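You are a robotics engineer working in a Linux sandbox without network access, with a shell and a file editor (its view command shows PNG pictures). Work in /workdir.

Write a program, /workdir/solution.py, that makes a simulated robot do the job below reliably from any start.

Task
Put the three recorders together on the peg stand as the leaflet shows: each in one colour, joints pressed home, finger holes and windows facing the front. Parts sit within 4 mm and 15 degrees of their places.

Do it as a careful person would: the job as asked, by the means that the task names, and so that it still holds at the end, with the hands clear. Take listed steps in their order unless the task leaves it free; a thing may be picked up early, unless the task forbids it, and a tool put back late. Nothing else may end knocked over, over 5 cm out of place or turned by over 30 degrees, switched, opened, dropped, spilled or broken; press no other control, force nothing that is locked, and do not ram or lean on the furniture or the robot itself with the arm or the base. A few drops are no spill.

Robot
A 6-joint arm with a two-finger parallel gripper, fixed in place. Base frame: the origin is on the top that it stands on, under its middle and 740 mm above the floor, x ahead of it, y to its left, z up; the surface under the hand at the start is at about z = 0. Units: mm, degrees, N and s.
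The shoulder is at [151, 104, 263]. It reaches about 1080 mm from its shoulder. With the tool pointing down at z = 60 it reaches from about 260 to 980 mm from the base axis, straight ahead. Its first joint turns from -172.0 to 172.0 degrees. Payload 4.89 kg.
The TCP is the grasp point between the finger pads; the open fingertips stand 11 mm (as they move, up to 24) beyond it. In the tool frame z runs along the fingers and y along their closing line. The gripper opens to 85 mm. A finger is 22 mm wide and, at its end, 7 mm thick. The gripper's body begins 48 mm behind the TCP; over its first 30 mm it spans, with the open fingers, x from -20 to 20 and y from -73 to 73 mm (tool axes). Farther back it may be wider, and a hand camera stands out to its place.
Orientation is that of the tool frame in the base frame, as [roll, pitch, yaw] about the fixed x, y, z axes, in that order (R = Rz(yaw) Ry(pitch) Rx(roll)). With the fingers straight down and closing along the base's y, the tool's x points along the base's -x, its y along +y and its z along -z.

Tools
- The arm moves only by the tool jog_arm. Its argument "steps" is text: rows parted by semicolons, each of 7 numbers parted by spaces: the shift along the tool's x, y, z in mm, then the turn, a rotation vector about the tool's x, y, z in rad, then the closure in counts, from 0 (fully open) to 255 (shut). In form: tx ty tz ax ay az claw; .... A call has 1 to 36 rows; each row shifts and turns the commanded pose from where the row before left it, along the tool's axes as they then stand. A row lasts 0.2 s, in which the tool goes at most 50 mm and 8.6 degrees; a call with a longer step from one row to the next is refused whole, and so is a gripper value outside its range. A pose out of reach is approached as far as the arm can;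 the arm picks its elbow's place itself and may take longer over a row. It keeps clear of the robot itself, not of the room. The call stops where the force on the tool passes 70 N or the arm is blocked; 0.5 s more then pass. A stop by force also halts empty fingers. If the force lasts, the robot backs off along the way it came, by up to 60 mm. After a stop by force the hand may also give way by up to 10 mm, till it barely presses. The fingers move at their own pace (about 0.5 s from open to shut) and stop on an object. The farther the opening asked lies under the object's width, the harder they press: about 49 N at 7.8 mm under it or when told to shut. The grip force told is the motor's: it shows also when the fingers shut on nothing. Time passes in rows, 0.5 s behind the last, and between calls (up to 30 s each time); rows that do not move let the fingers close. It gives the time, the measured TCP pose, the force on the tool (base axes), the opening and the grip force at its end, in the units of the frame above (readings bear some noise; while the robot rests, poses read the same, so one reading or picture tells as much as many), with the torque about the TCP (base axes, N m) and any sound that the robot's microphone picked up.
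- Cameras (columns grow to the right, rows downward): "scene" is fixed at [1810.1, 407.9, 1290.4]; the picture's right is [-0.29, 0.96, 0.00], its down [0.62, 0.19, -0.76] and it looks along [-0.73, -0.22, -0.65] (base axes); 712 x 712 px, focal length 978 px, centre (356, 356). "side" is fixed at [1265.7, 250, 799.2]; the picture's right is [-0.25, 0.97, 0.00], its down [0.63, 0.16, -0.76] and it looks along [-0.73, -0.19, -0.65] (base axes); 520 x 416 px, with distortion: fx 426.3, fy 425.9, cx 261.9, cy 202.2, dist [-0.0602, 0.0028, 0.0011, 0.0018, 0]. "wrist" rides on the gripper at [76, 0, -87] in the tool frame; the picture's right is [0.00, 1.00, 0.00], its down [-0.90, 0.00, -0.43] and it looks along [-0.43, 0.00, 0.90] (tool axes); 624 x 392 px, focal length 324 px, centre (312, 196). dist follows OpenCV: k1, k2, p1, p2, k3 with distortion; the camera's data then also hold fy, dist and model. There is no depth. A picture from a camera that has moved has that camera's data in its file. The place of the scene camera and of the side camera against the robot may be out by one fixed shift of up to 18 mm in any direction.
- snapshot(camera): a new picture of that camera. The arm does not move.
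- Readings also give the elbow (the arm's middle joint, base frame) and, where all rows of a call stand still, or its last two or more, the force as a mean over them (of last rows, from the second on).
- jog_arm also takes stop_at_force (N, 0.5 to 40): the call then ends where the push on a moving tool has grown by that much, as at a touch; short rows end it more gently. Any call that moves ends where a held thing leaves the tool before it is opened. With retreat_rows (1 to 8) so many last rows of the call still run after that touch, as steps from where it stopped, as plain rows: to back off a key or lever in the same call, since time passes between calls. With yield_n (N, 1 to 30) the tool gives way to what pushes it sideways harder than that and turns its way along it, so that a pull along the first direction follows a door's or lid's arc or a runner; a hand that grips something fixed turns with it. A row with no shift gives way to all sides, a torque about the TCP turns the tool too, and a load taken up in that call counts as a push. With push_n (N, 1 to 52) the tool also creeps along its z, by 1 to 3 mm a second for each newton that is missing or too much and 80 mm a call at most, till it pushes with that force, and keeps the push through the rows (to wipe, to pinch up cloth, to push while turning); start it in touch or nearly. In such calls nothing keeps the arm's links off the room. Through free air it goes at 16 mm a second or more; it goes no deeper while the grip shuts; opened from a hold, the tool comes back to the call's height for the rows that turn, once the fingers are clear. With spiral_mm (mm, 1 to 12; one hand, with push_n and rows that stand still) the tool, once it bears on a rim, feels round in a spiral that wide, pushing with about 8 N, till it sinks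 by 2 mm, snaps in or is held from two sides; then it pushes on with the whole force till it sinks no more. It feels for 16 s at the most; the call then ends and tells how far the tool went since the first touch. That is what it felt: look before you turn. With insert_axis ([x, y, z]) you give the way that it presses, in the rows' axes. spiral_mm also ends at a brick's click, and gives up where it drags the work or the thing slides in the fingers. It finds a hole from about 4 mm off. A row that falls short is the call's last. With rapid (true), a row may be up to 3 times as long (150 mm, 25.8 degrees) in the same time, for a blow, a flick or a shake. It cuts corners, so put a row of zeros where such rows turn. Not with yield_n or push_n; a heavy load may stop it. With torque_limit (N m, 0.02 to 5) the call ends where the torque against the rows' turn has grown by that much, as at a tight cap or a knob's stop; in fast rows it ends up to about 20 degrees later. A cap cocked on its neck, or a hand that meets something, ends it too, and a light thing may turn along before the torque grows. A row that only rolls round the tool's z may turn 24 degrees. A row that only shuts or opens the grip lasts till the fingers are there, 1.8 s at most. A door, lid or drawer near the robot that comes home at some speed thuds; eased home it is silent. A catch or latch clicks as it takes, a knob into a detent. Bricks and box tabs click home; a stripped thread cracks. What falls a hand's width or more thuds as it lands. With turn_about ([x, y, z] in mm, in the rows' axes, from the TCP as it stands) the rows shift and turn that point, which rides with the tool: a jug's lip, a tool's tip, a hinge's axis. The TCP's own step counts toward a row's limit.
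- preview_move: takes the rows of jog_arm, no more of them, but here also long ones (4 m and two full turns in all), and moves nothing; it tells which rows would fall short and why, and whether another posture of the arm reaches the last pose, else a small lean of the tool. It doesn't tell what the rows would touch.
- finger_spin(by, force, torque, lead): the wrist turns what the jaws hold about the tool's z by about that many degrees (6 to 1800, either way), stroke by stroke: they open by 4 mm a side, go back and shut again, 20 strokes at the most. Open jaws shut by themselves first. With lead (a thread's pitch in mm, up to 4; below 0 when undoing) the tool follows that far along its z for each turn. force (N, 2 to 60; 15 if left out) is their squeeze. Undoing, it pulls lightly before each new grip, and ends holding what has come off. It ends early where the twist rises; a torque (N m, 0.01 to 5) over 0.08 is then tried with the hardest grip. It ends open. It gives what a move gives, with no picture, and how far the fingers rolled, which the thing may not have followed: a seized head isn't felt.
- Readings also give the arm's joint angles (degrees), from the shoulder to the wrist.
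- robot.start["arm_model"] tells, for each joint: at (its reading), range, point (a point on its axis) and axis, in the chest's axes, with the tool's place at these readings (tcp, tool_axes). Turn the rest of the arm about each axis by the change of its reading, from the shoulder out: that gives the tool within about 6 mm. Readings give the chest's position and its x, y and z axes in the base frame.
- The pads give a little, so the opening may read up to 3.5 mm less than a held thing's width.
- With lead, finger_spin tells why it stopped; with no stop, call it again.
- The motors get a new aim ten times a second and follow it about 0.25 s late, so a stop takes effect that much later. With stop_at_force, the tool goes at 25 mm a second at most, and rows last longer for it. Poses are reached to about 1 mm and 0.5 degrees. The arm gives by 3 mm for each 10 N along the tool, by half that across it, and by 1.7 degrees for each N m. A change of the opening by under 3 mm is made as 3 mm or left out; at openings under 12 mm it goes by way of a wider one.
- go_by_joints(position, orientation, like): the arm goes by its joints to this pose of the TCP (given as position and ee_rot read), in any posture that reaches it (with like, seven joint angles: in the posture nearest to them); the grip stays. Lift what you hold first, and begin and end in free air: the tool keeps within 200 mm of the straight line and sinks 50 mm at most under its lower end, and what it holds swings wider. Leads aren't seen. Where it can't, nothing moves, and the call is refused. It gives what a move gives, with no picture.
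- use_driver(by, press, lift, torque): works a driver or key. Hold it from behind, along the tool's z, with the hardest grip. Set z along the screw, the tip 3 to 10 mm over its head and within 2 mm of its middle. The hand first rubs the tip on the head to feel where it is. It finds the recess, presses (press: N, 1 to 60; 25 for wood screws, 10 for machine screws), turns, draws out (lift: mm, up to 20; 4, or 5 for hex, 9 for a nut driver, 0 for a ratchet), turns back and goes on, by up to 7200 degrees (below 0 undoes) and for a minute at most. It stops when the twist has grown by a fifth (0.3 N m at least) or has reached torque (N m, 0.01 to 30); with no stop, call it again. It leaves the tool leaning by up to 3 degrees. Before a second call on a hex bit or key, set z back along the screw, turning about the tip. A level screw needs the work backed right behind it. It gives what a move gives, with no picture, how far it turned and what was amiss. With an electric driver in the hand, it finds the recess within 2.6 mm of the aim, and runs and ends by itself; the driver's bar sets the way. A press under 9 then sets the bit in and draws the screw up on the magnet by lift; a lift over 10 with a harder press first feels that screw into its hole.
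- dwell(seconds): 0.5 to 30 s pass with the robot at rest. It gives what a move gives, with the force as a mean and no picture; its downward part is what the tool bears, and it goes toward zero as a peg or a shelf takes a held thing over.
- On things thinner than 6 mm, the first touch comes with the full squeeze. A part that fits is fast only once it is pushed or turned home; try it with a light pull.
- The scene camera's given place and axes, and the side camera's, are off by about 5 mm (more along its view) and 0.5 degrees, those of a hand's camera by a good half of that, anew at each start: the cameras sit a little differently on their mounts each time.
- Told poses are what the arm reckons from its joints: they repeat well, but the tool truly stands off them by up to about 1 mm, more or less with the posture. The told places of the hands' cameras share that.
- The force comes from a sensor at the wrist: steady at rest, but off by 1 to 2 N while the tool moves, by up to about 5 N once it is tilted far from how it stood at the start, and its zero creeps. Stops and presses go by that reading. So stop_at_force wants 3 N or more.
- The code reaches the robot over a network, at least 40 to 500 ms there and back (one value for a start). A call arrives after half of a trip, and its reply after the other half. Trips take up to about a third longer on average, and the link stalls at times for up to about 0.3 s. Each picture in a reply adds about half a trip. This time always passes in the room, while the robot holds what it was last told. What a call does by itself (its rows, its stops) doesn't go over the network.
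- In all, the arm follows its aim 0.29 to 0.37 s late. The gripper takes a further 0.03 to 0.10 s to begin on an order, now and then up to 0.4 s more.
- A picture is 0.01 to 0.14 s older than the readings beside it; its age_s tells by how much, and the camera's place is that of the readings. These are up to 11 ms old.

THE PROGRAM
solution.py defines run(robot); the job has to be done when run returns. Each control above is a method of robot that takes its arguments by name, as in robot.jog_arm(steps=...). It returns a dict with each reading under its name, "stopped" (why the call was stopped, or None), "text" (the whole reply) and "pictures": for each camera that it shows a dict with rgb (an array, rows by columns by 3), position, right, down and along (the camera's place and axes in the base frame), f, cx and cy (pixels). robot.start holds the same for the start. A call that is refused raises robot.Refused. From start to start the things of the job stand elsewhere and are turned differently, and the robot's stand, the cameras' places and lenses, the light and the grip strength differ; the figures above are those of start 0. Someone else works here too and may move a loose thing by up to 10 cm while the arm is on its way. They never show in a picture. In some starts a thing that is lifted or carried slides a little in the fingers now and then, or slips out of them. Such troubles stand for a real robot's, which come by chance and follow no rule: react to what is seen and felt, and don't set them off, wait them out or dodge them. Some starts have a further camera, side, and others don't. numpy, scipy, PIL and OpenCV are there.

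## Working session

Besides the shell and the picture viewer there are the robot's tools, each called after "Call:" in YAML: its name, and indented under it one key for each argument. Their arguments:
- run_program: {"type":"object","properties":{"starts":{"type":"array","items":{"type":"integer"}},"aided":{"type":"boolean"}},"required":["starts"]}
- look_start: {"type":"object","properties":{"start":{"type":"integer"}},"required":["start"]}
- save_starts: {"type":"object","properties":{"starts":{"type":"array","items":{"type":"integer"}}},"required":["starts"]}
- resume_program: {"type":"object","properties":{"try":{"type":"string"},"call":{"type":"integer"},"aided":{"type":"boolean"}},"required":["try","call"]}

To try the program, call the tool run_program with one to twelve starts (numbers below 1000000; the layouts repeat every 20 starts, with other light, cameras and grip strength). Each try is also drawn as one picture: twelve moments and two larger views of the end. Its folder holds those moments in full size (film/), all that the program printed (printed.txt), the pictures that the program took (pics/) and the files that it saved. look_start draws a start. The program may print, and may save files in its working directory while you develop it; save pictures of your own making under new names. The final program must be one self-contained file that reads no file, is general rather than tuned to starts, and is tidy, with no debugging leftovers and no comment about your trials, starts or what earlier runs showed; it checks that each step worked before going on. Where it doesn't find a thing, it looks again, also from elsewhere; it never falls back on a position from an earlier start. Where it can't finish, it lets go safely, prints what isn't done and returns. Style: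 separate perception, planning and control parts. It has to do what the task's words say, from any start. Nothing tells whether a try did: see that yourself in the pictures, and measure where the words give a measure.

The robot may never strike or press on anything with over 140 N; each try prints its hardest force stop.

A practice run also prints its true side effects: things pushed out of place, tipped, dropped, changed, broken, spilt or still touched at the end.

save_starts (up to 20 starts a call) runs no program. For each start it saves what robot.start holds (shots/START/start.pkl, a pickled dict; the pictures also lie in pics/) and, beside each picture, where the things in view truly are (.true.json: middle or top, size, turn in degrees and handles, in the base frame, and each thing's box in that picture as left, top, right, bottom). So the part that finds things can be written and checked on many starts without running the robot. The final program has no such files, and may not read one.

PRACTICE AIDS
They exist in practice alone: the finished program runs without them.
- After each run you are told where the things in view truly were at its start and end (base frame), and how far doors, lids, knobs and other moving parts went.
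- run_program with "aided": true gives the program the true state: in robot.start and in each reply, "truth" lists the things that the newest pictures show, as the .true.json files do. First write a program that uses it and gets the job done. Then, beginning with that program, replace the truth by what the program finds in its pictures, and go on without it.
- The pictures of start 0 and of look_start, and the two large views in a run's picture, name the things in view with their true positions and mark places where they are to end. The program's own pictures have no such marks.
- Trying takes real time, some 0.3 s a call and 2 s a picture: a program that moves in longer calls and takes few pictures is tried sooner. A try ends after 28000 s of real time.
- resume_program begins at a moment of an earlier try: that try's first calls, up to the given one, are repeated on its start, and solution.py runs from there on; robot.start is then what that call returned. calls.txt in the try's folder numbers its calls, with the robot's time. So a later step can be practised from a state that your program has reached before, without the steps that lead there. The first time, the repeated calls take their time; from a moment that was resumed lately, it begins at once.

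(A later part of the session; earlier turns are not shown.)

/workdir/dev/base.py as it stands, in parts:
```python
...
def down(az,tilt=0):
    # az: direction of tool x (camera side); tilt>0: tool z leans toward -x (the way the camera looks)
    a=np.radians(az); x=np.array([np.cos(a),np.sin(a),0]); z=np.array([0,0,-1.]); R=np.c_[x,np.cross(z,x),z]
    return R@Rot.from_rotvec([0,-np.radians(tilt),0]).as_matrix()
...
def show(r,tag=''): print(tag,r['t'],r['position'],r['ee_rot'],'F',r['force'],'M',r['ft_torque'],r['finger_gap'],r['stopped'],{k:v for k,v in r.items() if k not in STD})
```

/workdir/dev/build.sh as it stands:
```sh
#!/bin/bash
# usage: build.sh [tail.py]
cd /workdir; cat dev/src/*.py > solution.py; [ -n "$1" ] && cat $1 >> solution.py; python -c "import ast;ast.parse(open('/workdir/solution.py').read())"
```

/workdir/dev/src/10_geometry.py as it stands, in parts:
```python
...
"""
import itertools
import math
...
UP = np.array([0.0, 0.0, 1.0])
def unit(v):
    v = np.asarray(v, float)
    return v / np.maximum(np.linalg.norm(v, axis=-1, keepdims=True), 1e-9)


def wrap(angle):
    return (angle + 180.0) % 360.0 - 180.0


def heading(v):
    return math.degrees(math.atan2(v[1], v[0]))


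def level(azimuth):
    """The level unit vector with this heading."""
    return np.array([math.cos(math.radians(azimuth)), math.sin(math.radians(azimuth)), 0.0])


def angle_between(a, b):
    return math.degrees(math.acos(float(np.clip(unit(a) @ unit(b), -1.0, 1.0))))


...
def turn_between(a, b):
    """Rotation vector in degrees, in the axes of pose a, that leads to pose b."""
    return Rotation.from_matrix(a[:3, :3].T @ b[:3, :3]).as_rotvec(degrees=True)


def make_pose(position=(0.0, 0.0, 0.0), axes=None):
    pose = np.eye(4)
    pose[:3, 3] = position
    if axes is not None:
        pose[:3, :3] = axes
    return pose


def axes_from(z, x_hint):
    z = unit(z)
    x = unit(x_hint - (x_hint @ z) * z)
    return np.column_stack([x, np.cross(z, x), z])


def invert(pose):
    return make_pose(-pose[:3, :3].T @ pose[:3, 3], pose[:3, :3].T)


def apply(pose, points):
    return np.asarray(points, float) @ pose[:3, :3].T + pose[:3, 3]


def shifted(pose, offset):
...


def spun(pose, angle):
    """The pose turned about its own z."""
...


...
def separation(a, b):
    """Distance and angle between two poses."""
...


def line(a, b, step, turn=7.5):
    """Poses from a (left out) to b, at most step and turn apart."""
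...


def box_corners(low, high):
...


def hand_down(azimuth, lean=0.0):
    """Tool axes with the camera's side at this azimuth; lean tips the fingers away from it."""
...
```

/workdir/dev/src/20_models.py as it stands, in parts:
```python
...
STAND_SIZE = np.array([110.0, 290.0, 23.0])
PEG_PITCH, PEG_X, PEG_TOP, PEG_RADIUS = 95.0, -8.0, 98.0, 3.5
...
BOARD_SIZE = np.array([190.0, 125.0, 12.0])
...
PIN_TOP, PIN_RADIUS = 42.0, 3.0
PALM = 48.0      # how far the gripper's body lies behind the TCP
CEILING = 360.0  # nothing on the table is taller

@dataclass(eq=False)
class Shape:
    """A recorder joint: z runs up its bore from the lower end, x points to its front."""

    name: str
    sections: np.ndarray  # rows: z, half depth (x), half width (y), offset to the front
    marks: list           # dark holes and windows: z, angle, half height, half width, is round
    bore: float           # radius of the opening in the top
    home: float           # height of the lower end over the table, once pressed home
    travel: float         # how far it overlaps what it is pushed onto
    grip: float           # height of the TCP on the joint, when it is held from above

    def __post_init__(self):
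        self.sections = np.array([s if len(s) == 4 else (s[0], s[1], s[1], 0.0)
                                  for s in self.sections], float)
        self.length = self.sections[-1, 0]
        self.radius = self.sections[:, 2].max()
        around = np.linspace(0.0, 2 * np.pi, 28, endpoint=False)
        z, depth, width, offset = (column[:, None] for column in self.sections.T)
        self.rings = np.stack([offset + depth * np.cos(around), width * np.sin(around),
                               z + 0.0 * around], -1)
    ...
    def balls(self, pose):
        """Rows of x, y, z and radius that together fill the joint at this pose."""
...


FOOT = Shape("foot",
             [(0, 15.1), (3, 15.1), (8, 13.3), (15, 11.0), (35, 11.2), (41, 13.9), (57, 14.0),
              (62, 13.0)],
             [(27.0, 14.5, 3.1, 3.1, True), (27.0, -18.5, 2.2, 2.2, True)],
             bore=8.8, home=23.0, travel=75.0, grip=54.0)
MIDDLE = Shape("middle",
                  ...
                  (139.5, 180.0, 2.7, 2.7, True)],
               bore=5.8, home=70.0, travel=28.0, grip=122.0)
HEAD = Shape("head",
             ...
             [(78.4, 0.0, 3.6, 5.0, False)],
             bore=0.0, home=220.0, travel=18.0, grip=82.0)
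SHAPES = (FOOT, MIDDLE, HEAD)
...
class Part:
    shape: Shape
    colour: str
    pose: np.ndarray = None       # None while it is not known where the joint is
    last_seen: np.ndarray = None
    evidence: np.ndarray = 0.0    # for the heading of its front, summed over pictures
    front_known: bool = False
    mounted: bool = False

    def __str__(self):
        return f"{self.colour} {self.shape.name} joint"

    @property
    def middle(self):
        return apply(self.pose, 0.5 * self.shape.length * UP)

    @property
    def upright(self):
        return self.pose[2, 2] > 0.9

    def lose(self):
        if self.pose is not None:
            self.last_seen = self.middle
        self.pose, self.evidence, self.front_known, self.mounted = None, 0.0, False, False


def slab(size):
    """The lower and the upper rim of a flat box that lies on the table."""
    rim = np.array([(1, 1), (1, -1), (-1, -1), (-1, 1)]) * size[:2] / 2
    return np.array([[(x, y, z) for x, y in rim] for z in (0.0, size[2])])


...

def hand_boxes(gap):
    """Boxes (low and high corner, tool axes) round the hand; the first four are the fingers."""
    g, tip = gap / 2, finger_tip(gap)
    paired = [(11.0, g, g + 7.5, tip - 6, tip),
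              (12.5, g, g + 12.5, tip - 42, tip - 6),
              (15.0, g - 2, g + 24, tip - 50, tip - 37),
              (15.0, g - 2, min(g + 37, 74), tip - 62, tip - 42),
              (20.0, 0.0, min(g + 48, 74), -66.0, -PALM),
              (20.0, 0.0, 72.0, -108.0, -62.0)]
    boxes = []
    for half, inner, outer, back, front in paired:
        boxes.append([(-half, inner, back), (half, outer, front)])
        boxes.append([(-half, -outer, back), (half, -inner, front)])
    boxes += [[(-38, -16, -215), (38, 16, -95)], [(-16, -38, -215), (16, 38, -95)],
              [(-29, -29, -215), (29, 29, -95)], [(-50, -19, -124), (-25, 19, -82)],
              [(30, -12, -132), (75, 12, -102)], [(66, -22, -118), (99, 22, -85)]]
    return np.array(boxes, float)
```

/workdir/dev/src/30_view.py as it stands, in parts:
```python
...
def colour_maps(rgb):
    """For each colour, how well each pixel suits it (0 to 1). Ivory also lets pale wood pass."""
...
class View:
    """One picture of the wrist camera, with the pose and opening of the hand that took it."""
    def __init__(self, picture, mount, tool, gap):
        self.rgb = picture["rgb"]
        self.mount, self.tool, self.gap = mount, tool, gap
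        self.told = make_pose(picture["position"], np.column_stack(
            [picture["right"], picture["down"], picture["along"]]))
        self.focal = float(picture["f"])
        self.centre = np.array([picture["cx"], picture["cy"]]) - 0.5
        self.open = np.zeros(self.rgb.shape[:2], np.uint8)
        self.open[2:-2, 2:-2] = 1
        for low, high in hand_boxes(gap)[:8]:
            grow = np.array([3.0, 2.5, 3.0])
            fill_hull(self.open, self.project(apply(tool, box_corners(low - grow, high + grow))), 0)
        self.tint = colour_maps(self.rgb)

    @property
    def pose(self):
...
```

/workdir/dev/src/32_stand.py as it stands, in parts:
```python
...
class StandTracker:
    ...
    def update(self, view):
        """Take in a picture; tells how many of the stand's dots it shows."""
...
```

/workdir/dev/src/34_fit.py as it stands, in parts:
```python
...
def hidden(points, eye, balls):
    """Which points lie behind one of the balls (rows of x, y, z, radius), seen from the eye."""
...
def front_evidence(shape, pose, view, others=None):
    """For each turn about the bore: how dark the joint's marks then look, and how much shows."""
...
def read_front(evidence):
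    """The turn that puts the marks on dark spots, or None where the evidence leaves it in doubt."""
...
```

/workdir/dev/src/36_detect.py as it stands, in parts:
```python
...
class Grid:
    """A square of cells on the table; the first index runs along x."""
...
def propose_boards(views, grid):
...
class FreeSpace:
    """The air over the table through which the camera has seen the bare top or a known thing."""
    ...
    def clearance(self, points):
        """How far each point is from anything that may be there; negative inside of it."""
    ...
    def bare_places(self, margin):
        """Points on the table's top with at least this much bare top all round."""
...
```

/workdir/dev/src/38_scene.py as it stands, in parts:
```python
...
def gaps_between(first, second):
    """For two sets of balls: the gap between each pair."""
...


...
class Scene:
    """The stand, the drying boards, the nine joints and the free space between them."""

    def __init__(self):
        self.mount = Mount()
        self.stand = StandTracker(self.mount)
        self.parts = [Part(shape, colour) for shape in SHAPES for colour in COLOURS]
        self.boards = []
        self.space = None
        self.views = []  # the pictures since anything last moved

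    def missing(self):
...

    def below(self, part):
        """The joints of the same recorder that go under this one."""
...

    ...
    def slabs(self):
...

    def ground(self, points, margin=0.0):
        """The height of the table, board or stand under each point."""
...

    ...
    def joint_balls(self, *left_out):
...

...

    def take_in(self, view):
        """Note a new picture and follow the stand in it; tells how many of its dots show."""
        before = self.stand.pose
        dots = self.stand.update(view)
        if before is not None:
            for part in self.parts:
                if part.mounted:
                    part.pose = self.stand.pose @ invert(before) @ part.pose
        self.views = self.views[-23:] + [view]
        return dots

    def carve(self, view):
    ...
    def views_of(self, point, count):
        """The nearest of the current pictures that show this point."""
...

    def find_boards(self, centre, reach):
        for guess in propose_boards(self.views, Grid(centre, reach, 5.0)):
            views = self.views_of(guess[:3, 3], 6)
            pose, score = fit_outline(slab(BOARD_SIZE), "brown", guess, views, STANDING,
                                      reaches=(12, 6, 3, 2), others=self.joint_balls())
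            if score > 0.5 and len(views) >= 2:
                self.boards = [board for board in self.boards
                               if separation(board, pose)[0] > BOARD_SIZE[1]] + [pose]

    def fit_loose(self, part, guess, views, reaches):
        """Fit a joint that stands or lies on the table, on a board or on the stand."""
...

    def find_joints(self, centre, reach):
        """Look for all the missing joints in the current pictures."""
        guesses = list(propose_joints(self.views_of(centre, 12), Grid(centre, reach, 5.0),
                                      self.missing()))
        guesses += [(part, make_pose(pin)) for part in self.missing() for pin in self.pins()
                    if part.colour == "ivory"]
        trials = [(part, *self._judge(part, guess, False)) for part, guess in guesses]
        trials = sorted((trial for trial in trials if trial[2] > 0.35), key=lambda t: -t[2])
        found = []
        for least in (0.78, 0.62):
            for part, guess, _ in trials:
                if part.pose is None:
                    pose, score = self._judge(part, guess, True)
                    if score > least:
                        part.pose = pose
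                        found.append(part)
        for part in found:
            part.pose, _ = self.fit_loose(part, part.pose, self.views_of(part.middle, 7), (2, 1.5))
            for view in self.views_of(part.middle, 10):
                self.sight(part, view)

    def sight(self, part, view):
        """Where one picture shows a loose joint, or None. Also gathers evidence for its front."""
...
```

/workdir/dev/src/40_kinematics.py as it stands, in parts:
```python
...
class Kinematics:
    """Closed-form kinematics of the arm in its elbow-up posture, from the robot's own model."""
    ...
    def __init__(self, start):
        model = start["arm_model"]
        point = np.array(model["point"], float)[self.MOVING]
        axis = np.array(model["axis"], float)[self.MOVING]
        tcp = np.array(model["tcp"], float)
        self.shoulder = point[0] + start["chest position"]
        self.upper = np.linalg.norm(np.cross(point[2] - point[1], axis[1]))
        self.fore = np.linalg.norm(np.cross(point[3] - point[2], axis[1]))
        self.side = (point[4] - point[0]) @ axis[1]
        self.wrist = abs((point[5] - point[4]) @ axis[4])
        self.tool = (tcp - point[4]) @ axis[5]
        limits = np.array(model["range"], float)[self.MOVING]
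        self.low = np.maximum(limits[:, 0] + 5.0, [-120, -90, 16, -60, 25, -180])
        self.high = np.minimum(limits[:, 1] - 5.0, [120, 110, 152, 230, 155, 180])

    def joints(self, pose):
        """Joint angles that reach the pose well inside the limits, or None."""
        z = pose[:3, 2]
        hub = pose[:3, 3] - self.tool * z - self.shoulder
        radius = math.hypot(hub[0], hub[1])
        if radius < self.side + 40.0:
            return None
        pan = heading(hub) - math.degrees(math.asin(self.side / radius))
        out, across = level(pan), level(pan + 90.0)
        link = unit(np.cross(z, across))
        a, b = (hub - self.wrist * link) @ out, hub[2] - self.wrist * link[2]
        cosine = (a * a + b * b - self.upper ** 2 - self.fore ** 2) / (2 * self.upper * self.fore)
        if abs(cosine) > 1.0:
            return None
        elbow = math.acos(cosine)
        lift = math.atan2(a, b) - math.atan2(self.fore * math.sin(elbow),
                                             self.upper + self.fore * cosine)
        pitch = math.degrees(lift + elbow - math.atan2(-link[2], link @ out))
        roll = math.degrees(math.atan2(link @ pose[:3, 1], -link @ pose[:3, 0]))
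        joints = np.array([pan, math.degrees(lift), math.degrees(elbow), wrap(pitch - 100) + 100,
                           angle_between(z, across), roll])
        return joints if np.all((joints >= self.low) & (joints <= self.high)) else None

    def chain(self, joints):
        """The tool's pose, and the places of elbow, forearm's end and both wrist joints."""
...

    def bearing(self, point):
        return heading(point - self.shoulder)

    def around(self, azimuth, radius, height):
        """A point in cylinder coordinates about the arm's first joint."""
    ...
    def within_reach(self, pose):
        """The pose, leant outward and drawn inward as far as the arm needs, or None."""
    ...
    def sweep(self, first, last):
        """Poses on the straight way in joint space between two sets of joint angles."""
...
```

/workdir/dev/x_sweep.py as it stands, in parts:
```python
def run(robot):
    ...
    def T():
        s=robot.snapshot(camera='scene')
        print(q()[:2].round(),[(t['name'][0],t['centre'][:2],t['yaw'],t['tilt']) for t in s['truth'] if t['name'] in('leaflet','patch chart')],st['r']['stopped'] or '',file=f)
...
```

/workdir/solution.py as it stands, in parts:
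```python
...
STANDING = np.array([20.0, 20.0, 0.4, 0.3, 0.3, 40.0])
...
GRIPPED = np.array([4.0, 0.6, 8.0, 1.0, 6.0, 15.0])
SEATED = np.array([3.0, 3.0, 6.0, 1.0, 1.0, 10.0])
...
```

```bash
cd /workdir; python - <<'E'
import re
def sub(f,a,b):
    s=open(f).read(); assert s.count(a)==1,(f,a,s.count(a)); open(f,'w').write(s.replace(a,b))
f='dev/src/40_kinematics.py'
sub(f,'''        self.low = np.maximum(limits[:, 0] + 5.0, [-120, -90, 16, -60, 25, -180])
        self.high = np.minimum(limits[:, 1] - 5.0, [120, 110, 152, 230, 155, 180])

    def joints(self, pose):
        """Joint angles that reach the pose well inside the limits, or None."""''','''        self.low = np.maximum(limits[:, 0], [-150, -95, 8, -65, 18, -180])
        self.high = np.minimum(limits[:, 1], [150, 115, 158, 235, 162, 180])

    def joints(self, pose, spare=8.0):
        """Joint angles that reach the pose with this much to spare at the limits, or None."""''')
sub(f,'''        return joints if np.all((joints >= self.low) & (joints <= self.high)) else None''','''        return joints if min(np.min(joints - self.low), np.min(self.high - joints)) > spare else None''')
sub(f,'''    def bearing(self, point):''','''    def link_balls(self, joints):
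        """Balls that fill the arm from the middle of its upper link to its wrist."""
        tool, (knee, end, bend, hub) = self.chain(joints)
        beside = bend - end
        links = [((self.shoulder + knee) / 2 + beside, knee + beside, 0.0, 58.0),
                 (knee, end, 0.0, 44.0), (end, bend, 15.0, 46.0), (bend, hub, 15.0, 46.0),
                 (hub, hub + 60.0 * tool[:3, 2], 15.0, 46.0)]
        return np.array([(*centre, radius) for first, last, overhang, radius in links
                         for centre in np.linspace(first - overhang * unit(last - first), last,
                                                   2 + int(np.linalg.norm(last - first) / 40))])

    def bearing(self, point):''')
f='dev/src/20_models.py'
sub(f,'''    grip: float           # height of the TCP on the joint, when it is held from above
''','''    grip: float           # height of the TCP on the joint, when it is held from above
    firm: float           # the push under which it is home even if no snap is heard
''')
sub(f,'travel=75.0, grip=54.0)','travel=75.0, grip=54.0, firm=20.0)')
sub(f,'travel=28.0, grip=122.0)','travel=15.0, grip=122.0, firm=55.0)')
sub(f,'travel=18.0, grip=82.0)','travel=18.0, grip=82.0, firm=55.0)')
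sub(f,'''def slab(size):''','''@dataclass
class Hold:
    """A joint between the fingers, with its pose in the tool's frame."""

    part: Part
    offset: np.ndarray

    def tool_for(self, pose):
        """The pose of the tool that has the joint at this pose."""
        return pose @ invert(self.offset)


def slab(size):''')
sub(f,'''PALM = 48.0 ''','''WIDE, AJAR = 85.0, 46.0  # openings of the gripper: for looking, and for reaching round a joint
PALM = 48.0 ''')
f='dev/src/38_scene.py'
sub(f,'''        for guess in propose_boards(self.views, Grid(centre, reach, 5.0)):
            views = self.views_of(guess[:3, 3], 6)
            pose, score = fit_outline(slab(BOARD_SIZE), "brown", guess, views, STANDING,
                                      reaches=(12, 6, 3, 2), others=self.joint_balls())
            if score > 0.5 and len(views) >= 2:
                self.boards = [board for board in self.boards
                               if separation(board, pose)[0] > BOARD_SIZE[1]] + [pose]
''','''        """Look for drying boards in the current pictures; a new fit takes an older one's place."""
        fits = []
        for guess in propose_boards(self.views, Grid(centre, reach, 5.0)):
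            views = self.views_of(guess[:3, 3], 6)
            if len(views) >= 2:
                fits.append(fit_outline(slab(BOARD_SIZE), "brown", guess, views, STANDING,
                                        reaches=(12, 6, 3, 2), others=self.joint_balls()))
        found = [pose for pose, score in sorted(fits, key=lambda fit: -fit[1]) if score > 0.3]
        older, self.boards = self.boards, []
        for pose in found + older:
            if all(separation(pose, other)[0] > BOARD_SIZE[0] for other, _ in self.slabs()):
                self.boards.append(pose)
''')
sub(f,'''    def take_in(self, view):
        """Note a new picture and follow the stand in it; tells how many of its dots show."""
        before = self.stand.pose
        dots = self.stand.update(view)
''','''    def clearance(self, balls):
        """How far each ball is from air that has not been seen to be free."""
        if self.space is None:
            return balls[:, 2] - CEILING - balls[:, 3]
        return self.space.clearance(balls[:, :3]) - balls[:, 3]

    def take_in(self, view):
        """Note a new picture and follow the stand in it."""
        before = self.stand.pose
        view.dots = self.stand.update(view)
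''')
sub(f,'''        self.views = self.views[-23:] + [view]
        return dots
''','''        self.views = self.views[-23:] + [view]
''')
s=open(f).read().rstrip()+'''

    def sight_mounted(self, part, view):
        """Where one picture shows a joint on the stand, or None; and its turn off the front."""
        others = self.joint_balls(part)
        pose, score = fit_outline(part.shape.rings, part.colour, self.seat(part), [view], SEATED,
                                  reaches=(4, 2, 1.5), others=others)
        square = make_pose(pose[:3, 3], self.stand.pose[:3, :3])
        turn = read_front(front_evidence(part.shape, square, view, others))
        return (pose, turn) if score > 0.4 else (None, None)

    def sight_held(self, hold, view):
        """Update how the joint sits in the fingers; tells whether the picture shows it there."""
        part = hold.part
        pose, score = fit_outline(part.shape.rings, part.colour, view.tool @ hold.offset, [view],
                                  GRIPPED, view.tool, reaches=(4, 2.5, 1.5, 1))
        if score > 0.4:
            hold.offset = invert(view.tool) @ pose
        return score > 0.4


'''
open(f,'w').write(s)
sub('dev/src/30_view.py','''        self.tint = colour_maps(self.rgb)
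''','''        self.tint = colour_maps(self.rgb)
        self.dots = 0  # how many of the stand's dots it shows
''')
E
cat > dev/sub.py <<'E'
def sub(f,a,b):
    import glob
    f=glob.glob(f'/workdir/dev/src/{f}*')[0] if f[0].isdigit() else f
    s=open(f).read(); assert s.count(a)==1,(f,a,s.count(a)); open(f,'w').write(s.replace(a,b))
E
cat > dev/src/44_planner.py <<'E'
class Planner:
    """Chooses viewpoints, grasps and routes that keep the arm clear of the things on the table."""

    def __init__(self, kinematics, scene):
        self.kinematics, self.scene = kinematics, scene

    # ---- Clearances ----

    def _body(self, tool, gap, hold=None):
        """Balls on the corners of the hand and in the joint that it holds."""
        corners = apply(tool, hand_corners(gap))
        load = [] if hold is None else [hold.part.shape.balls(tool @ hold.offset)]
        return np.vstack([np.pad(corners, ((0, 0), (0, 1)))] + load)

    def _hand_room(self, tool, gap, balls):
        """The least gap between the hand and any of these balls."""
        boxes, centres = hand_boxes(gap), apply(invert(tool), balls[:, :3])[:, None]
        outside = np.maximum(np.maximum(boxes[:, 0] - centres, centres - boxes[:, 1]), 0.0)
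        return np.min(np.linalg.norm(outside, axis=2) - balls[:, 3:])

    def risk(self, tool, obstacles):
        """A cost for reaching straight down to this pose; infinite where the arm would touch."""
        joints, body = self.kinematics.joints(tool), self._body(tool, AJAR)
        if joints is None or np.min(body[:, 2] - self.scene.ground(body[:, :3], 3.0)) < 2.5:
            return math.inf
        links = self.kinematics.link_balls(joints)
        room = min(self._hand_room(shifted(tool, rise * UP), AJAR, obstacles) for rise in (0, 15, 40))
        room = min(room, 0.5 * gaps_between(links, obstacles).min())
        if room < 1.5:
            return math.inf
        unseen = sum(max(0.0, 10.0 - self.scene.clearance(balls).min()) for balls in (body, links))
        return 150.0 / min(room, 15.0) - 10.0 + 0.5 * unseen

    def headroom(self, tool, gap, hold, obstacles):
        """Below zero where this pose is not well above everything that is or may come near it."""
        joints, body = self.kinematics.joints(tool, spare=0.0), self._body(tool, gap, hold)
        if joints is None:
            return -math.inf
        links = self.kinematics.link_balls(joints)
        near = cdist(body[:, :2], obstacles[:, :2]) < 100.0
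        tops = np.max(near * (obstacles[:, 2] + obstacles[:, 3]), axis=1, initial=STAND_SIZE[2])
        return min(np.min(body[:, 2] - body[:, 3] - tops) - 20.0,
                   self.scene.clearance(body).min() - 10.0,
                   np.min(gaps_between(links, obstacles), initial=99.0) - 15.0)

    # ---- Routes ----

    def above(self, tool, gap, hold=None):
        """The lowest pose straight over this one that has headroom, as far as the arm reaches."""
        obstacles = self.scene.obstacles()
        while (self.headroom(tool, gap, hold, obstacles) < 0.0
               and self.kinematics.joints(shifted(tool, 10.0 * UP)) is not None):
            tool = shifted(tool, 10.0 * UP)
        return tool

    def route(self, start, goal, gap, hold):
        """Poses that lead up, across at the lowest height that has headroom, and down."""
        obstacles, ends = self.scene.obstacles(), [start, goal]
        best, most = None, -math.inf
        for height in np.arange(min(start[2, 3], goal[2, 3]), 600.0, 20.0):
            for i, pose in enumerate((start, goal)):
                raised = self.kinematics.within_reach(shifted(pose, (height - pose[2, 3]) * UP))
                if raised is not None and height > pose[2, 3]:
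                    ends[i] = raised
            first, last = (self.kinematics.joints(pose, spare=-8.0) for pose in ends)
            if first is None or last is None:
                continue
            across = ends[:1] + self.kinematics.sweep(first, last)
            room = min(self.headroom(pose, gap, hold, obstacles) for pose in across[::-2] + ends[:1])
            if room > most + 5.0 or room >= 0.0:
                best, most = across + [goal], room
            if room >= 0.0:
                break
        return best

    # ---- Viewpoints ----

    def ring(self, centre, height, offset, count=5):
        """Poses all round a place on the table, with the camera looking in."""
        bearing = self.kinematics.bearing(centre)
        poses = []
        for azimuth in bearing + 166.0 + np.linspace(-140.0, 140.0, count):
            wanted = make_pose(np.append(centre[:2], height) + offset * level(azimuth),
                               hand_down(azimuth))
            tries = (self.kinematics.within_reach(shifted(wanted, outward * level(bearing)))
                     for outward in (0, -40, 40, -80, 80, -120, 120, -180, 180))
            poses += itertools.islice((pose for pose in tries if pose is not None), 1)
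        return poses

    def close_view(self, target, azimuth, part):
        """A pose from which the camera has a free sight of a joint from this side, or None."""
        obstacles, others = self.scene.obstacles(), self.scene.joint_balls(part)
        others = others[np.linalg.norm(others[:, :2] - target[:2], axis=1) > 8.0]
        for distance, elevation in itertools.product((230, 290, 350, 420), (42, 52, 62)):
            axes = hand_down(azimuth, 62.0 - elevation)
            eye = target + distance * (math.cos(math.radians(elevation)) * level(azimuth)
                                       + math.sin(math.radians(elevation)) * UP)
            tool = make_pose(eye - axes @ CAMERA, axes)
            if (self.kinematics.joints(tool) is not None and not hidden(target[None], eye, others)[0]
                    and self.headroom(tool, WIDE, None, obstacles) >= 0.0):
                return tool
        return None

    # ---- Grasps ----

    def mounting_grasp(self, part):
        """The best hold on a standing joint for taking it to its seat, or None."""
        obstacles, seat = self.scene.obstacles(part), self.scene.seat(part)
        own = [np.linalg.norm(obstacles[:, :2] - pose[:2, 3], axis=1) < 8.0
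               for pose in (part.pose, seat)]
        obstacles = obstacles[~(own[0] | own[1])]
        best, least = None, math.inf
        for lean, azimuth in itertools.product((0, 12, -12, 24, -24, 36, -36), range(-180, 180, 6)):
            cost = abs(lean) * (0.3 if part.shape is FOOT else 0.8) + min(abs(azimuth), 60) / 15.0
            if cost >= least:
                continue
            hold = Hold(part, invert(make_pose(part.shape.grip * UP, hand_down(azimuth, lean))))
            take, put = hold.tool_for(part.pose), hold.tool_for(seat)
            for tool, rise, price in ((take, 50, math.inf), (take, 150, 12.0), (put, 110, math.inf)):
                if self.kinematics.joints(shifted(tool, rise * UP)) is None:
                    cost += price
            for tool in (take, put):
                if cost < least:
                    cost += self.risk(tool, obstacles)
            if cost < least:
                best, least = hold, cost
        return best

    def righting_grasp(self, part):
        """The best slanting hold on a lying joint for standing it up, and its cost."""
        obstacles, own = self.scene.obstacles(part), part.shape.balls(part.pose)
        frame = make_pose(part.pose[:3, 3], axes_from(part.pose[:3, 2], UP))
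        best, least = None, math.inf
        for roll, side, slant, share, height in itertools.product(
                (0, 15, -15), (1, -1), (45, 55, 35, 65), (0.5, 0.6, 0.4, 0.7, 0.8), (12.0, 15.0)):
            cost = (0.2 * abs(roll) + 0.15 * abs(slant - 45) + height - 12.0 + (side < 0) * 2.0
                    + 0.1 * part.shape.length * abs(share - 0.5))
            tool = spun(frame, roll) @ make_pose([height, 0.0, share * part.shape.length],
                                                 hand_down(90 - 90 * side, side * slant))
            if (cost < least and self._hand_room(tool, AJAR, own) > 4.0
                    and self.kinematics.joints(shifted(tool, 120.0 * UP)) is not None):
                cost += self.risk(tool, obstacles)
                if cost < least:
                    best, least = Hold(part, invert(tool) @ part.pose), cost
        return best, least

    def parking(self, hold, near):
        """An upright pose for the held joint on a bare part of the table, or None."""
        obstacles = self.scene.obstacles()

        def detour(place):
            radius = np.linalg.norm((place - self.kinematics.shoulder)[:2])
            return 0.02 * np.linalg.norm((place - near)[:2]) + 0.05 * max(0, abs(radius - 570) - 130)

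        best, least = None, math.inf
        for place in sorted(self.scene.space.bare_places(60.0), key=detour):
            if detour(place) + 1.0 >= least:
                break
            if (cdist(place[None, :2], obstacles[:, :2]).min() < 90.0
                    or self.scene.ground(place, 50.0) > 0.0):
                continue
            for turn in range(0, 360, 30):
                pose = spun(make_pose(place), turn)
                if self.kinematics.joints(shifted(hold.tool_for(pose), 150.0 * UP)) is not None:
                    cost = detour(place) + self.risk(hold.tool_for(pose), obstacles)
                    if cost < least:
                        best, least = pose, cost
        return best


E
python - <<'E'
exec(open('/workdir/dev/sub.py').read())
sub('20','''def hand_boxes(gap):''','''@functools.lru_cache(maxsize=32)
def hand_boxes(gap):''')
sub('20','''    return np.array(boxes, float)
''','''    return np.array(boxes, float)


@functools.lru_cache(maxsize=32)
def hand_corners(gap):
    return np.vstack([box_corners(low, high) for low, high in hand_boxes(gap)])
''')
sub('20','''PALM = 48.0 ''','''CAMERA = np.array([76.0, 0.0, -87.0])  # the wrist camera's place in the tool's frame
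PALM = 48.0 ''')
sub('10','import itertools','import functools\nimport itertools')
E
cat > dev/src/50_control.py <<'E'
# ======================================================================================
# Control
# ======================================================================================


class Setback(Exception):
    """A step did not work out; it may work after a new look."""


class Arm:
    """Moves the tool through poses and keeps the newest readings."""

    STIFFNESS = 2.3  # N for each mm that the aim lies beyond a rigid thing

    def __init__(self, robot):
        self.robot, self.reading = robot, robot.start
        self.aim, self.claw = self.pose, 0

    @property
    def pose(self):
        axes = Rotation.from_euler("xyz", self.reading["ee_rot"], degrees=True).as_matrix()
        return make_pose(self.reading["position"], axes)

    @property
    def gap(self):
        return float(self.reading["finger_gap"])

    @property
    def push(self):
        """The force with which the tool bears down, plus the sensor's drift."""
        return float(self.reading["force"][2])

    @property
    def holding(self):
        return self.claw == 255 and self.gap > 10.0

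    def heard_snap(self):
        return any(word in str(self.reading.get("heard")) for word in ("snap", "click"))

    def picture(self):
        return self.robot.snapshot(camera="wrist")["pictures"]["wrist"]

    def _jog(self, poses, **options):
        """One row to each pose; tells whether all were run without a stop."""
        for first in range(0, len(poses), 36):
            batch = poses[first:first + 36]
            steps = [np.append((invert(a) @ b)[:3, 3], np.radians(turn_between(a, b)))
                     for a, b in zip([self.aim] + batch, batch)]
            rows = [" ".join(f"{value:.5f}" for value in step) + f" {self.claw}" for step in steps]
            self.reading = self.robot.jog_arm(steps="; ".join(rows), **options)
            if self.reading["stopped"]:
                self.aim = self.pose
                return False
            self.aim = batch[-1]
        return True

    def follow(self, waypoints, step=40.0):
        """Go through free air from one pose to the next."""
        poses = []
        for waypoint in waypoints:
            poses += line(poses[-1] if poses else self.aim, waypoint, step)
        if not self._jog(poses + poses[-1:]):
            raise Setback(f"the arm was stopped ({self.reading['stopped']})")
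        distance, angle = separation(self.pose, self.aim)
        if distance > 2.5 or angle > 1.0:
            self.aim = self.pose
        if distance > 15.0 or angle > 5.0:
            raise Setback("the arm fell short of its aim")

    def settle(self, goal):
        """Go straight to a pose in free air, and make up for what the arm stays off it sideways."""
        self.follow([goal], step=25.0)
        for _ in range(3):
            if np.linalg.norm((self.pose - goal)[:2, 3]) < 0.5 and separation(self.pose, goal)[1] < 0.3:
                break
            self.aim = self.pose
            self.follow([goal])

    def lower(self, depth, force, step=2.0):
        """Go down until the push has grown by this force; tells whether it did."""
        return not self._jog(line(self.aim, shifted(self.aim, -depth * UP), step),
                             stop_at_force=force)

    def bear_down(self, depth):
        """Lower the aim while the tool is in touch (or raise it, for a depth below zero)."""
        poses = line(self.aim, shifted(self.aim, -depth * UP), 4.0)
        self._jog(poses + poses[-1:])

    def ease_off(self, unloaded):
        """Raise the aim until the tool barely bears down; it never pulls."""
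        for _ in range(4):
            if self.push - unloaded > 5.0:
                self.bear_down((2.5 + unloaded - self.push) / (1.25 * self.STIFFNESS))

    def feel_for_hole(self):
        """With the held joint on a rim: feel round until it sinks."""
        self.reading = self.robot.jog_arm(steps=f"0 0 0 0 0 0 {self.claw}", push_n=9.0, spiral_mm=5.0,
                                          insert_axis=(-self.pose[2, :3]).tolist())
        self.aim = self.pose

    def open(self, gap):
        claw = round(3.0 * (WIDE - gap))
        if claw != self.claw:
            self.claw = claw
            self._jog([self.aim] * 2)

    def shut(self):
        self.claw = 255
        self._jog([self.aim] * 2)


E
cat > dev/src/60_job.py <<'E'
# ======================================================================================
# The job
# ======================================================================================

ATTEMPTS = 6
TURN_LIMIT = 8.0  # a mounted joint whose front is off by more is turned right


class Job:
    def __init__(self, robot):
        self.arm = Arm(robot)
        self.scene = Scene()
        self.kinematics = Kinematics(robot.start)
        self.planner = Planner(self.kinematics, self.scene)
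        self.troubles = (Setback, robot.Refused)
        self.hold = None

    # ---- Going and looking ----

    def go(self, goal):
        route = self.planner.route(self.arm.aim, goal, self.arm.gap, self.hold)
        if route is None:
            raise Setback("no route leads there")
        self.arm.follow(route)

    def look(self):
        view = View(self.arm.picture(), self.scene.mount, self.arm.pose, self.arm.gap)
        self.scene.take_in(view)
        return view

    def look_around(self, centre, height=390.0, offset=130.0, count=5):
        """Go round a place, beginning at the nearer end of the ring, and yield the pictures."""
        poses = self.planner.ring(centre, height, offset, count)
        now = np.array(self.arm.reading["joint angles"])[Kinematics.MOVING]
        if poses and abs(self.kinematics.joints(poses[0]) - now).max() > abs(
                self.kinematics.joints(poses[-1]) - now).max():
            poses.reverse()
        for pose in poses:
            self.go(self.planner.above(pose, self.arm.gap, self.hold))
            yield self.look()

    def stations(self, first):
        """Places to look round: the given one, then others over the table, the nearest first."""
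        bearing = self.kinematics.bearing(first)
        others = [self.kinematics.around(bearing + turn, radius, 0.0)
                  for turn in range(-70, 71, 35) for radius in (400.0, 720.0)]
        others.sort(key=lambda place: np.linalg.norm(place - first))
        return [first] + [place for place in others if np.linalg.norm((place - first)[:2]) > 150.0]

    def find_stand(self, near):
        for place in self.stations(near):
            if any(view.dots >= 2 for view in self.look_around(place, 440.0, 0.0, 4)):
                return
        raise Setback("the peg stand is nowhere to be seen")

    def examine(self, centre):
        """Look at a place from all sides, for boards, missing joints and free space."""
        self.arm.open(WIDE)
        views = list(self.look_around(centre))
        self.scene.find_boards(centre, 300.0)
        self.scene.find_joints(centre, 300.0)
        for view in views:
            self.scene.carve(view)

    def survey(self):
        scene = self.scene
        self.find_stand(self.arm.pose[:3, 3])
        views = list(self.look_around(scene.stand.pose[:3, 3], 400.0, 100.0))
        centre = scene.stand.pose[:3, 3]
        scene.space = FreeSpace(centre, views)
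        scene.find_boards(centre, 620.0)
        for board in sorted(scene.boards, key=lambda pose: self.kinematics.bearing(pose[:3, 3])):
            self.examine(board[:3, 3])
        for view in views:
            scene.carve(view)
        for place in self.stations(centre)[1:7]:
            if scene.missing():
                self.examine(place)

    def search(self, part):
        first = self.scene.stand.pose[:3, 3] if part.last_seen is None else part.last_seen
        self.scene.views = []
        for place in self.stations(first * [1, 1, 0])[:5]:
            self.examine(place)
            if part.pose is not None:
                return
        raise Setback("it is nowhere to be seen")

    def find_front(self, part):
        """Look at a standing joint from the likeliest sides until its holes show."""
        target = part.pose[:3, 3] + part.shape.marks[0][0] * UP
        untried = np.ones(len(FRONT_ANGLES), bool)
        while not part.front_known:
            if not untried.any():
                part.lose()
                raise Setback("its holes do not show")
            darkness, shown = part.evidence + np.zeros((2, len(FRONT_ANGLES)))
            promise = ndimage.gaussian_filter1d(np.maximum(darkness, 0) - 0.25 * shown, 5, mode="wrap")
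            azimuth = FRONT_ANGLES[untried][np.argmax(promise[untried])]
            untried &= np.abs(wrap(FRONT_ANGLES - azimuth)) > 25.0
            pose = self.planner.close_view(target, azimuth, part)
            if pose is not None:
                self.go(pose)
                self.confirm(part)

    def confirm(self, part):
        """Check in a new picture that a loose joint is where it was, and refine its pose."""
        pose = self.scene.sight(part, self.look())
        if pose is None:
            part.lose()
            raise Setback("it is no longer where it was")
        part.pose = pose

    # ---- Taking and leaving ----

    def take(self, hold):
        part, arm = hold.part, self.arm
        self.go(self.planner.above(hold.tool_for(part.pose), WIDE))
        arm.open(AJAR)
        self.confirm(part)
        rise = part.shape.length - part.shape.grip + 35.0 if part.upright else 45.0
        arm.follow([shifted(hold.tool_for(part.pose), rise * UP)], step=25.0)
        self.confirm(part)
        arm.settle(shifted(hold.tool_for(part.pose), rise * UP))
        if arm.lower(rise, 6.0, step=5.0):
            part.lose()
            raise Setback("the hand met something on its way down")
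        arm.shut()
        hold.offset = invert(arm.pose) @ part.pose
        part.lose()
        self.scene.views = []
        if not 16.0 < arm.gap < 2 * part.shape.radius + 3.0:
            arm.open(AJAR)
            raise Setback("the fingers did not close on it")
        self.hold = hold
        arm.follow([shifted(arm.aim, 45.0 * UP)], step=12.0)

    def hover(self, pose):
        """Bring the held joint over a pose and see how it sits in the fingers."""
        hold = self.hold
        self.go(self.planner.above(hold.tool_for(pose), self.arm.gap, hold))
        view = self.look()
        if not self.arm.holding:
            raise Setback("it slipped out of the fingers")
        self.scene.sight_held(hold, view)
        return view

    def release(self, unloaded):
        """Let go of a joint that rests on something, and rise clear of it."""
        part, arm = self.hold.part, self.arm
        arm.ease_off(unloaded)
        part.pose = arm.pose @ self.hold.offset
        self.hold, self.scene.views = None, []
        arm.open(AJAR)
        top = part.pose[2, 3] + part.shape.length
        arm.follow([shifted(arm.aim, (top + 35.0 - arm.pose[2, 3]) * UP)], step=15.0)

    def park(self):
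        """Stand the held joint on a bare part of the table."""
        hold, arm = self.hold, self.arm
        pose = self.planner.parking(hold, arm.pose[:3, 3])
        if pose is None:
            raise Setback("there is no room to stand it")
        self.hover(pose)
        arm.settle(shifted(hold.tool_for(pose), 15.0 * UP))
        unloaded = arm.push
        if not arm.lower(30.0, 3.5, step=1.5) or not arm.holding:
            raise Setback("it did not meet the table")
        self.release(unloaded)
        hold.part.pose = pose

    def stand_up(self, part):
        for side in (90.0, -90.0):
            pose = self.planner.close_view(part.middle, heading(part.pose[:3, 2]) + side, part)
            if pose is not None:
                self.go(pose)
                self.confirm(part)
        part.pose, _ = self.scene.fit_loose(part, part.pose, self.scene.views_of(part.middle, 4),
                                            (3, 2, 1.5))
        hold, _ = self.planner.righting_grasp(part)
        if hold is None:
            raise Setback("it lies where the hand cannot take it")
        self.take(hold)
        self.park()

    def fetch(self, part):
        if part.pose is None:
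            self.search(part)
        if not part.upright:
            self.stand_up(part)
        self.find_front(part)
        hold = self.planner.mounting_grasp(part)
        if hold is None:
            raise Setback("it stands where the hand cannot take it")
        self.take(hold)

    # ---- Fitting ----

    def shortfall(self):
        """How far the held joint still is above its place on the stand."""
        return (self.arm.pose @ self.hold.offset)[2, 3] - self.hold.part.shape.home

    def engage(self):
        """Set the held joint into the mouth of its seat; gives the force read while unloaded."""
        hold, arm, scene = self.hold, self.arm, self.scene
        shape = hold.part.shape
        if not self.hover(scene.seat(hold.part)).dots:
            self.find_stand(scene.stand.pose[:3, 3])
        start = max(shape.travel, PEG_TOP - shape.home) + 8.0
        if np.linalg.norm((hold.tool_for(scene.seat(hold.part)) - arm.pose)[:2, 3]) > 8.0:
            self.hover(scene.seat(hold.part))
        arm.settle(shifted(hold.tool_for(scene.seat(hold.part)), start * UP))
        unloaded = arm.push
        if not arm.lower(start - shape.travel + 14.0, 4.0):
            raise Setback("it did not meet its seat")
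        if arm.holding and self.shortfall() > shape.travel - 2.5:
            arm.feel_for_hole()
        if not arm.holding or self.shortfall() > shape.travel - 2.5:
            raise Setback("it did not enter its seat")
        return unloaded

    def press_home(self, unloaded):
        arm, shape = self.arm, self.hold.part.shape
        arm.lower(max(self.shortfall(), 1.0), 25.0, step=5.0)
        snapped = arm.heard_snap()
        for _ in range(40):
            push = arm.push - unloaded
            if push > 60.0 or self.shortfall() < 2.0 and (snapped or push > shape.firm):
                break
            arm.bear_down(3.0)
            snapped |= arm.heard_snap()
        return snapped or self.shortfall() < 3.0

    def recover(self):
        """After a setback: rise out of any touch, and note a joint that has left the fingers."""
        arm = self.arm
        if self.hold is not None and not arm.holding:
            self.hold.part.last_seen = arm.pose[:3, 3]
            self.hold = None
        if self.hold is None:
            arm.open(AJAR)
        arm.follow([self.planner.above(arm.aim, arm.gap, self.hold)], step=15.0)

    def mount(self, part):
        if self.hold is None:
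            self.fetch(part)
        unloaded = self.engage()
        self.press_home(unloaded)
        self.release(unloaded)
        part.pose, part.mounted = self.scene.seat(part), True

    def inspect(self, part):
        target = part.pose[:3, 3] + part.shape.marks[0][0] * UP
        for side in (0, 25, -25, 45, -45):
            pose = self.planner.close_view(target, heading(self.scene.stand.pose[:3, 0]) + side, part)
            if pose is not None:
                self.go(pose)
                pose, turn = self.scene.sight_mounted(part, self.look())
                if turn is not None:
                    return pose, turn
        return None, None

    def attempt(self, step, part):
        """Do a step for a joint, going back to it after setbacks; tells whether it was done."""
        for _ in range(ATTEMPTS):
            try:
                step(part)
                return True
            except self.troubles as trouble:
                print(f"{part}: {trouble}")
                self.recover()
        return False

    def assemble(self):
        self.survey()
        for shape in SHAPES:
            parts = [part for part in self.scene.parts if part.shape is shape
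                     and all(lower.mounted for lower in self.scene.below(part))]
            for part in parts:
                if part.pose is not None and not part.upright:
                    self.attempt(self.stand_up, part)
            for part in parts:
                if self.attempt(self.mount, part):
                    self.inspect(part)
                elif self.hold is not None:
                    self.park()


def run(robot):
    job = Job(robot)
    job.assemble()
E
cat > dev/x_log.py <<'E'


# ---- dev logging ----
import pickle, time, traceback
_run = run
def run(robot):
    f = open('log.txt', 'w'); log = []; st = {'r': robot.start, 'n': 0, 'truth': []}
    np.set_printoptions(precision=1, suppress=True, linewidth=220)
    def say(*a): print(f"[{st['n']} t{st['r']['t']:.0f}]", *a, file=f); f.flush()
    def strip(r):
        r = dict(r); r['pictures'] = {k: {a: b for a, b in v.items() if a != 'rgb'} for k, v in (r.get('pictures') or {}).items()}; return r
    class R:
        start = robot.start; Refused = robot.Refused
        def __getattr__(s, name):
            def call(**k):
                st['n'] += 1
                r = getattr(robot, name)(**k); e = strip(r); e.update(n=st['n'], call=name, args=k)
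                if name == 'snapshot': e['last'] = strip(st['r']); st['truth'] = r.get('truth') or []
                else: st['r'] = r
                log.append(e); return r
            return call
    def ps(p): return 'None' if p is None else f"{p[:3,3]} yaw{heading(p[:3,0]):.0f} tilt{angle_between(p[:3,2],UP):.1f}"
    def terr(part, pose):
        c = [t for t in st['truth'] if part.shape.name + ' joint' in t['name']]
        if not c or pose is None: return ''
        m = apply(pose, part.shape.length / 2 * UP); t = min(c, key=lambda t: np.linalg.norm(m - t['centre']))
        return f"ERR{m - t['centre']} y{wrap(heading(pose[:3,0]) - t['yaw'] + 90):.0f} T{t['tilt']}"
    def wrap_(cls, name, after=None, before=None):
        old = getattr(cls, name)
        def new(self, *a, **k):
            b = before(self, *a, **k) if before else None
            t0 = time.process_time(); r = old(self, *a, **k)
            if after: after(self, r, b, time.process_time() - t0, *a, **k)
            return r
        setattr(cls, name, new)
    global fit_outline
    _fo = fit_outline
    def fit_outline(*a, **k):
        r = _fo(*a, **k); st['score'] = r[1]; return r
    def tag(**k): log[-1].setdefault('tags', []).append(k)
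    def hs(h): 
        t = invert(h.offset); return f"tcp{t[:3,3]} az{heading(t[:3,1]) + 90:.0f} lean{math.degrees(math.asin(-t[2,0])):.0f}"
    wrap_(Scene, 'find_boards', lambda s, r, b, dt, *a: say('boards', [ps(p) for p in s.boards], f'{dt:.1f}s'))
    wrap_(Scene, 'find_joints', lambda s, r, b, dt, *a: (st.update(quiet=0), say('joints', f'{dt:.1f}s', *[f"\n    {p} {ps(p.pose)} front={p.front_known} {terr(p, p.pose)}" for p in b if p.pose is not None], '\n    missing', len(s.missing()))),
          lambda s, *a: (st.update(quiet=1), tag(kind='find', centre=a[0], views=len(s.views), boards=list(s.boards), parts=[(p.pose, p.mounted) for p in s.parts]), s.missing())[2])
    wrap_(Scene, 'sight', lambda s, r, b, dt, part, view: st.get('quiet') or (tag(kind='sight', part=s.parts.index(part), guess=b, pose=r, parts=[p.pose for p in s.parts]), say('sight', part, ps(r), f"s{st['score']:.2f}", part.front_known, terr(part, r))), lambda s, part, view: part.pose.copy())
    wrap_(Scene, 'sight_held', lambda s, r, b, dt, hold, view: (tag(kind='held', part=s.parts.index(hold.part), guess=b, offset=hold.offset, parts=[p.pose for p in s.parts]), say('held', hold.part, r, f"s{st['score']:.2f} dots{view.dots}", (hold.offset - b)[:3, 3], b[:3, :3] @ turn_between(b, hold.offset), terr(hold.part, view.tool @ b), '->', terr(hold.part, view.tool @ hold.offset))), lambda s, hold, view: hold.offset.copy())
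    wrap_(Scene, 'sight_mounted', lambda s, r, b, dt, part, view: (tag(kind='mounted', part=s.parts.index(part), parts=[p.pose for p in s.parts]), say('mounted', part, None if r[0] is None else (r[0] - s.seat(part))[:3, 3], 'turn', r[1] and round(r[1], 1), f"s{st['score']:.2f}", terr(part, s.seat(part)))))
    wrap_(StandTracker, 'update', lambda s, r, b, dt, v: len(s.stays) > b and say('STAND', ps(s.pose)), lambda s, v: len(s.stays))
    wrap_(Planner, 'mounting_grasp', lambda s, r, b, dt, part: say('grasp', part, r and hs(r), f'{dt:.1f}s'))
    wrap_(Planner, 'righting_grasp', lambda s, r, b, dt, part: say('righting', part, r[0] and hs(r[0]), round(r[1], 1), f'{dt:.1f}s'))
    wrap_(Planner, 'parking', lambda s, r, b, dt, *a: say('parking', ps(r), f'{dt:.1f}s'))
    def feel(name):
        def after(s, r, b, dt, *a, **k):
            j = st['job']; h = j.hold
            say('  ', name, np.array(a), r, 'F', np.array(s.reading['force']), f"gap{s.gap}", f"short{j.shortfall():.1f}" if h else s.pose[:3, 3] - s.aim[:3, 3], s.reading.get('heard') or '', s.reading['text'][-300:] if name == 'feel_for_hole' else '')
        return after
    for n in ('lower', 'bear_down', 'feel_for_hole', 'shut'): wrap_(Arm, n, feel(n))
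    wrap_(Job, '__init__', lambda s, *a: st.update(job=s))
    wrap_(Job, 'recover', None, lambda s: say('RECOVER', traceback.format_exc().strip().split('\n')[-1]))
    try: _run(R())
    except Exception: say('CRASH', traceback.format_exc())
    say('END', [str(p) for p in st['job'].scene.parts if not p.mounted], st['job'].scene.mount.error)
    pickle.dump([strip(robot.start)] + log, open('log.pkl', 'wb')); f.close()
E
dev/build.sh dev/x_log.py
```

```text
(no output)
```

Call:
run_program:
  starts: [0]
  aided: true

```text
start 0: the program ran to its end; ended at 598 s after 276 calls; force stops 0; side effects: none; picture: runs/010_start0/film.png
truly, at the start (base frame, mm): recorder peg stand middle [459.0, 165.0, 49.0], turned 33.0 degrees; recorder foot joint middle [607.0, 361.0, 43.0], turned -16.0 degrees; recorder foot joint middle [406.0, -116.0, 43.0], turned 91.0 degrees; recorder foot joint middle [465.0, -80.0, 43.0], turned -4.0 degrees; recorder middle joint middle [384.0, -216.0, 96.0], turned 61.0 degrees; recorder head joint middle [504.0, -143.0, 76.0], turned 81.0 degrees; recorder middle joint middle [754.0, 419.0, 96.0], turned 94.0 degrees; recorder head joint middle [663.0, 313.0, 76.0], turned 74.0 degrees; recorder middle joint middle [444.0, -179.0, 96.0], turned -24.0 degrees; recorder head joint middle [652.0, 414.0, 76.0], turned 9.0 degrees; drying board middle [425.0, -148.0, 21.0], turned 31.0 degrees
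truly, at the end (base frame, mm): recorder peg stand middle [459.0, 165.0, 49.0], turned 33.0 degrees; recorder foot joint middle [375.0, 119.0, 54.0], turned 32.0 degrees; recorder foot joint middle [454.0, 171.0, 54.0], turned 34.0 degrees; recorder foot joint middle [534.0, 223.0, 54.0], turned 32.0 degrees; recorder middle joint middle [375.0, 119.0, 154.0], turned 34.0 degrees; recorder head joint middle [375.0, 119.0, 284.0], turned 36.0 degrees; recorder middle joint middle [454.0, 171.0, 154.0], turned 33.0 degrees; recorder head joint middle [454.0, 171.0, 284.0], turned 37.0 degrees; recorder middle joint middle [534.0, 223.0, 154.0], turned 38.0 degrees; recorder head joint middle [534.0, 223.0, 284.0], turned 34.0 degrees; leaflet middle [383.0, 370.0, 133.0], turned 45.0 degrees
```

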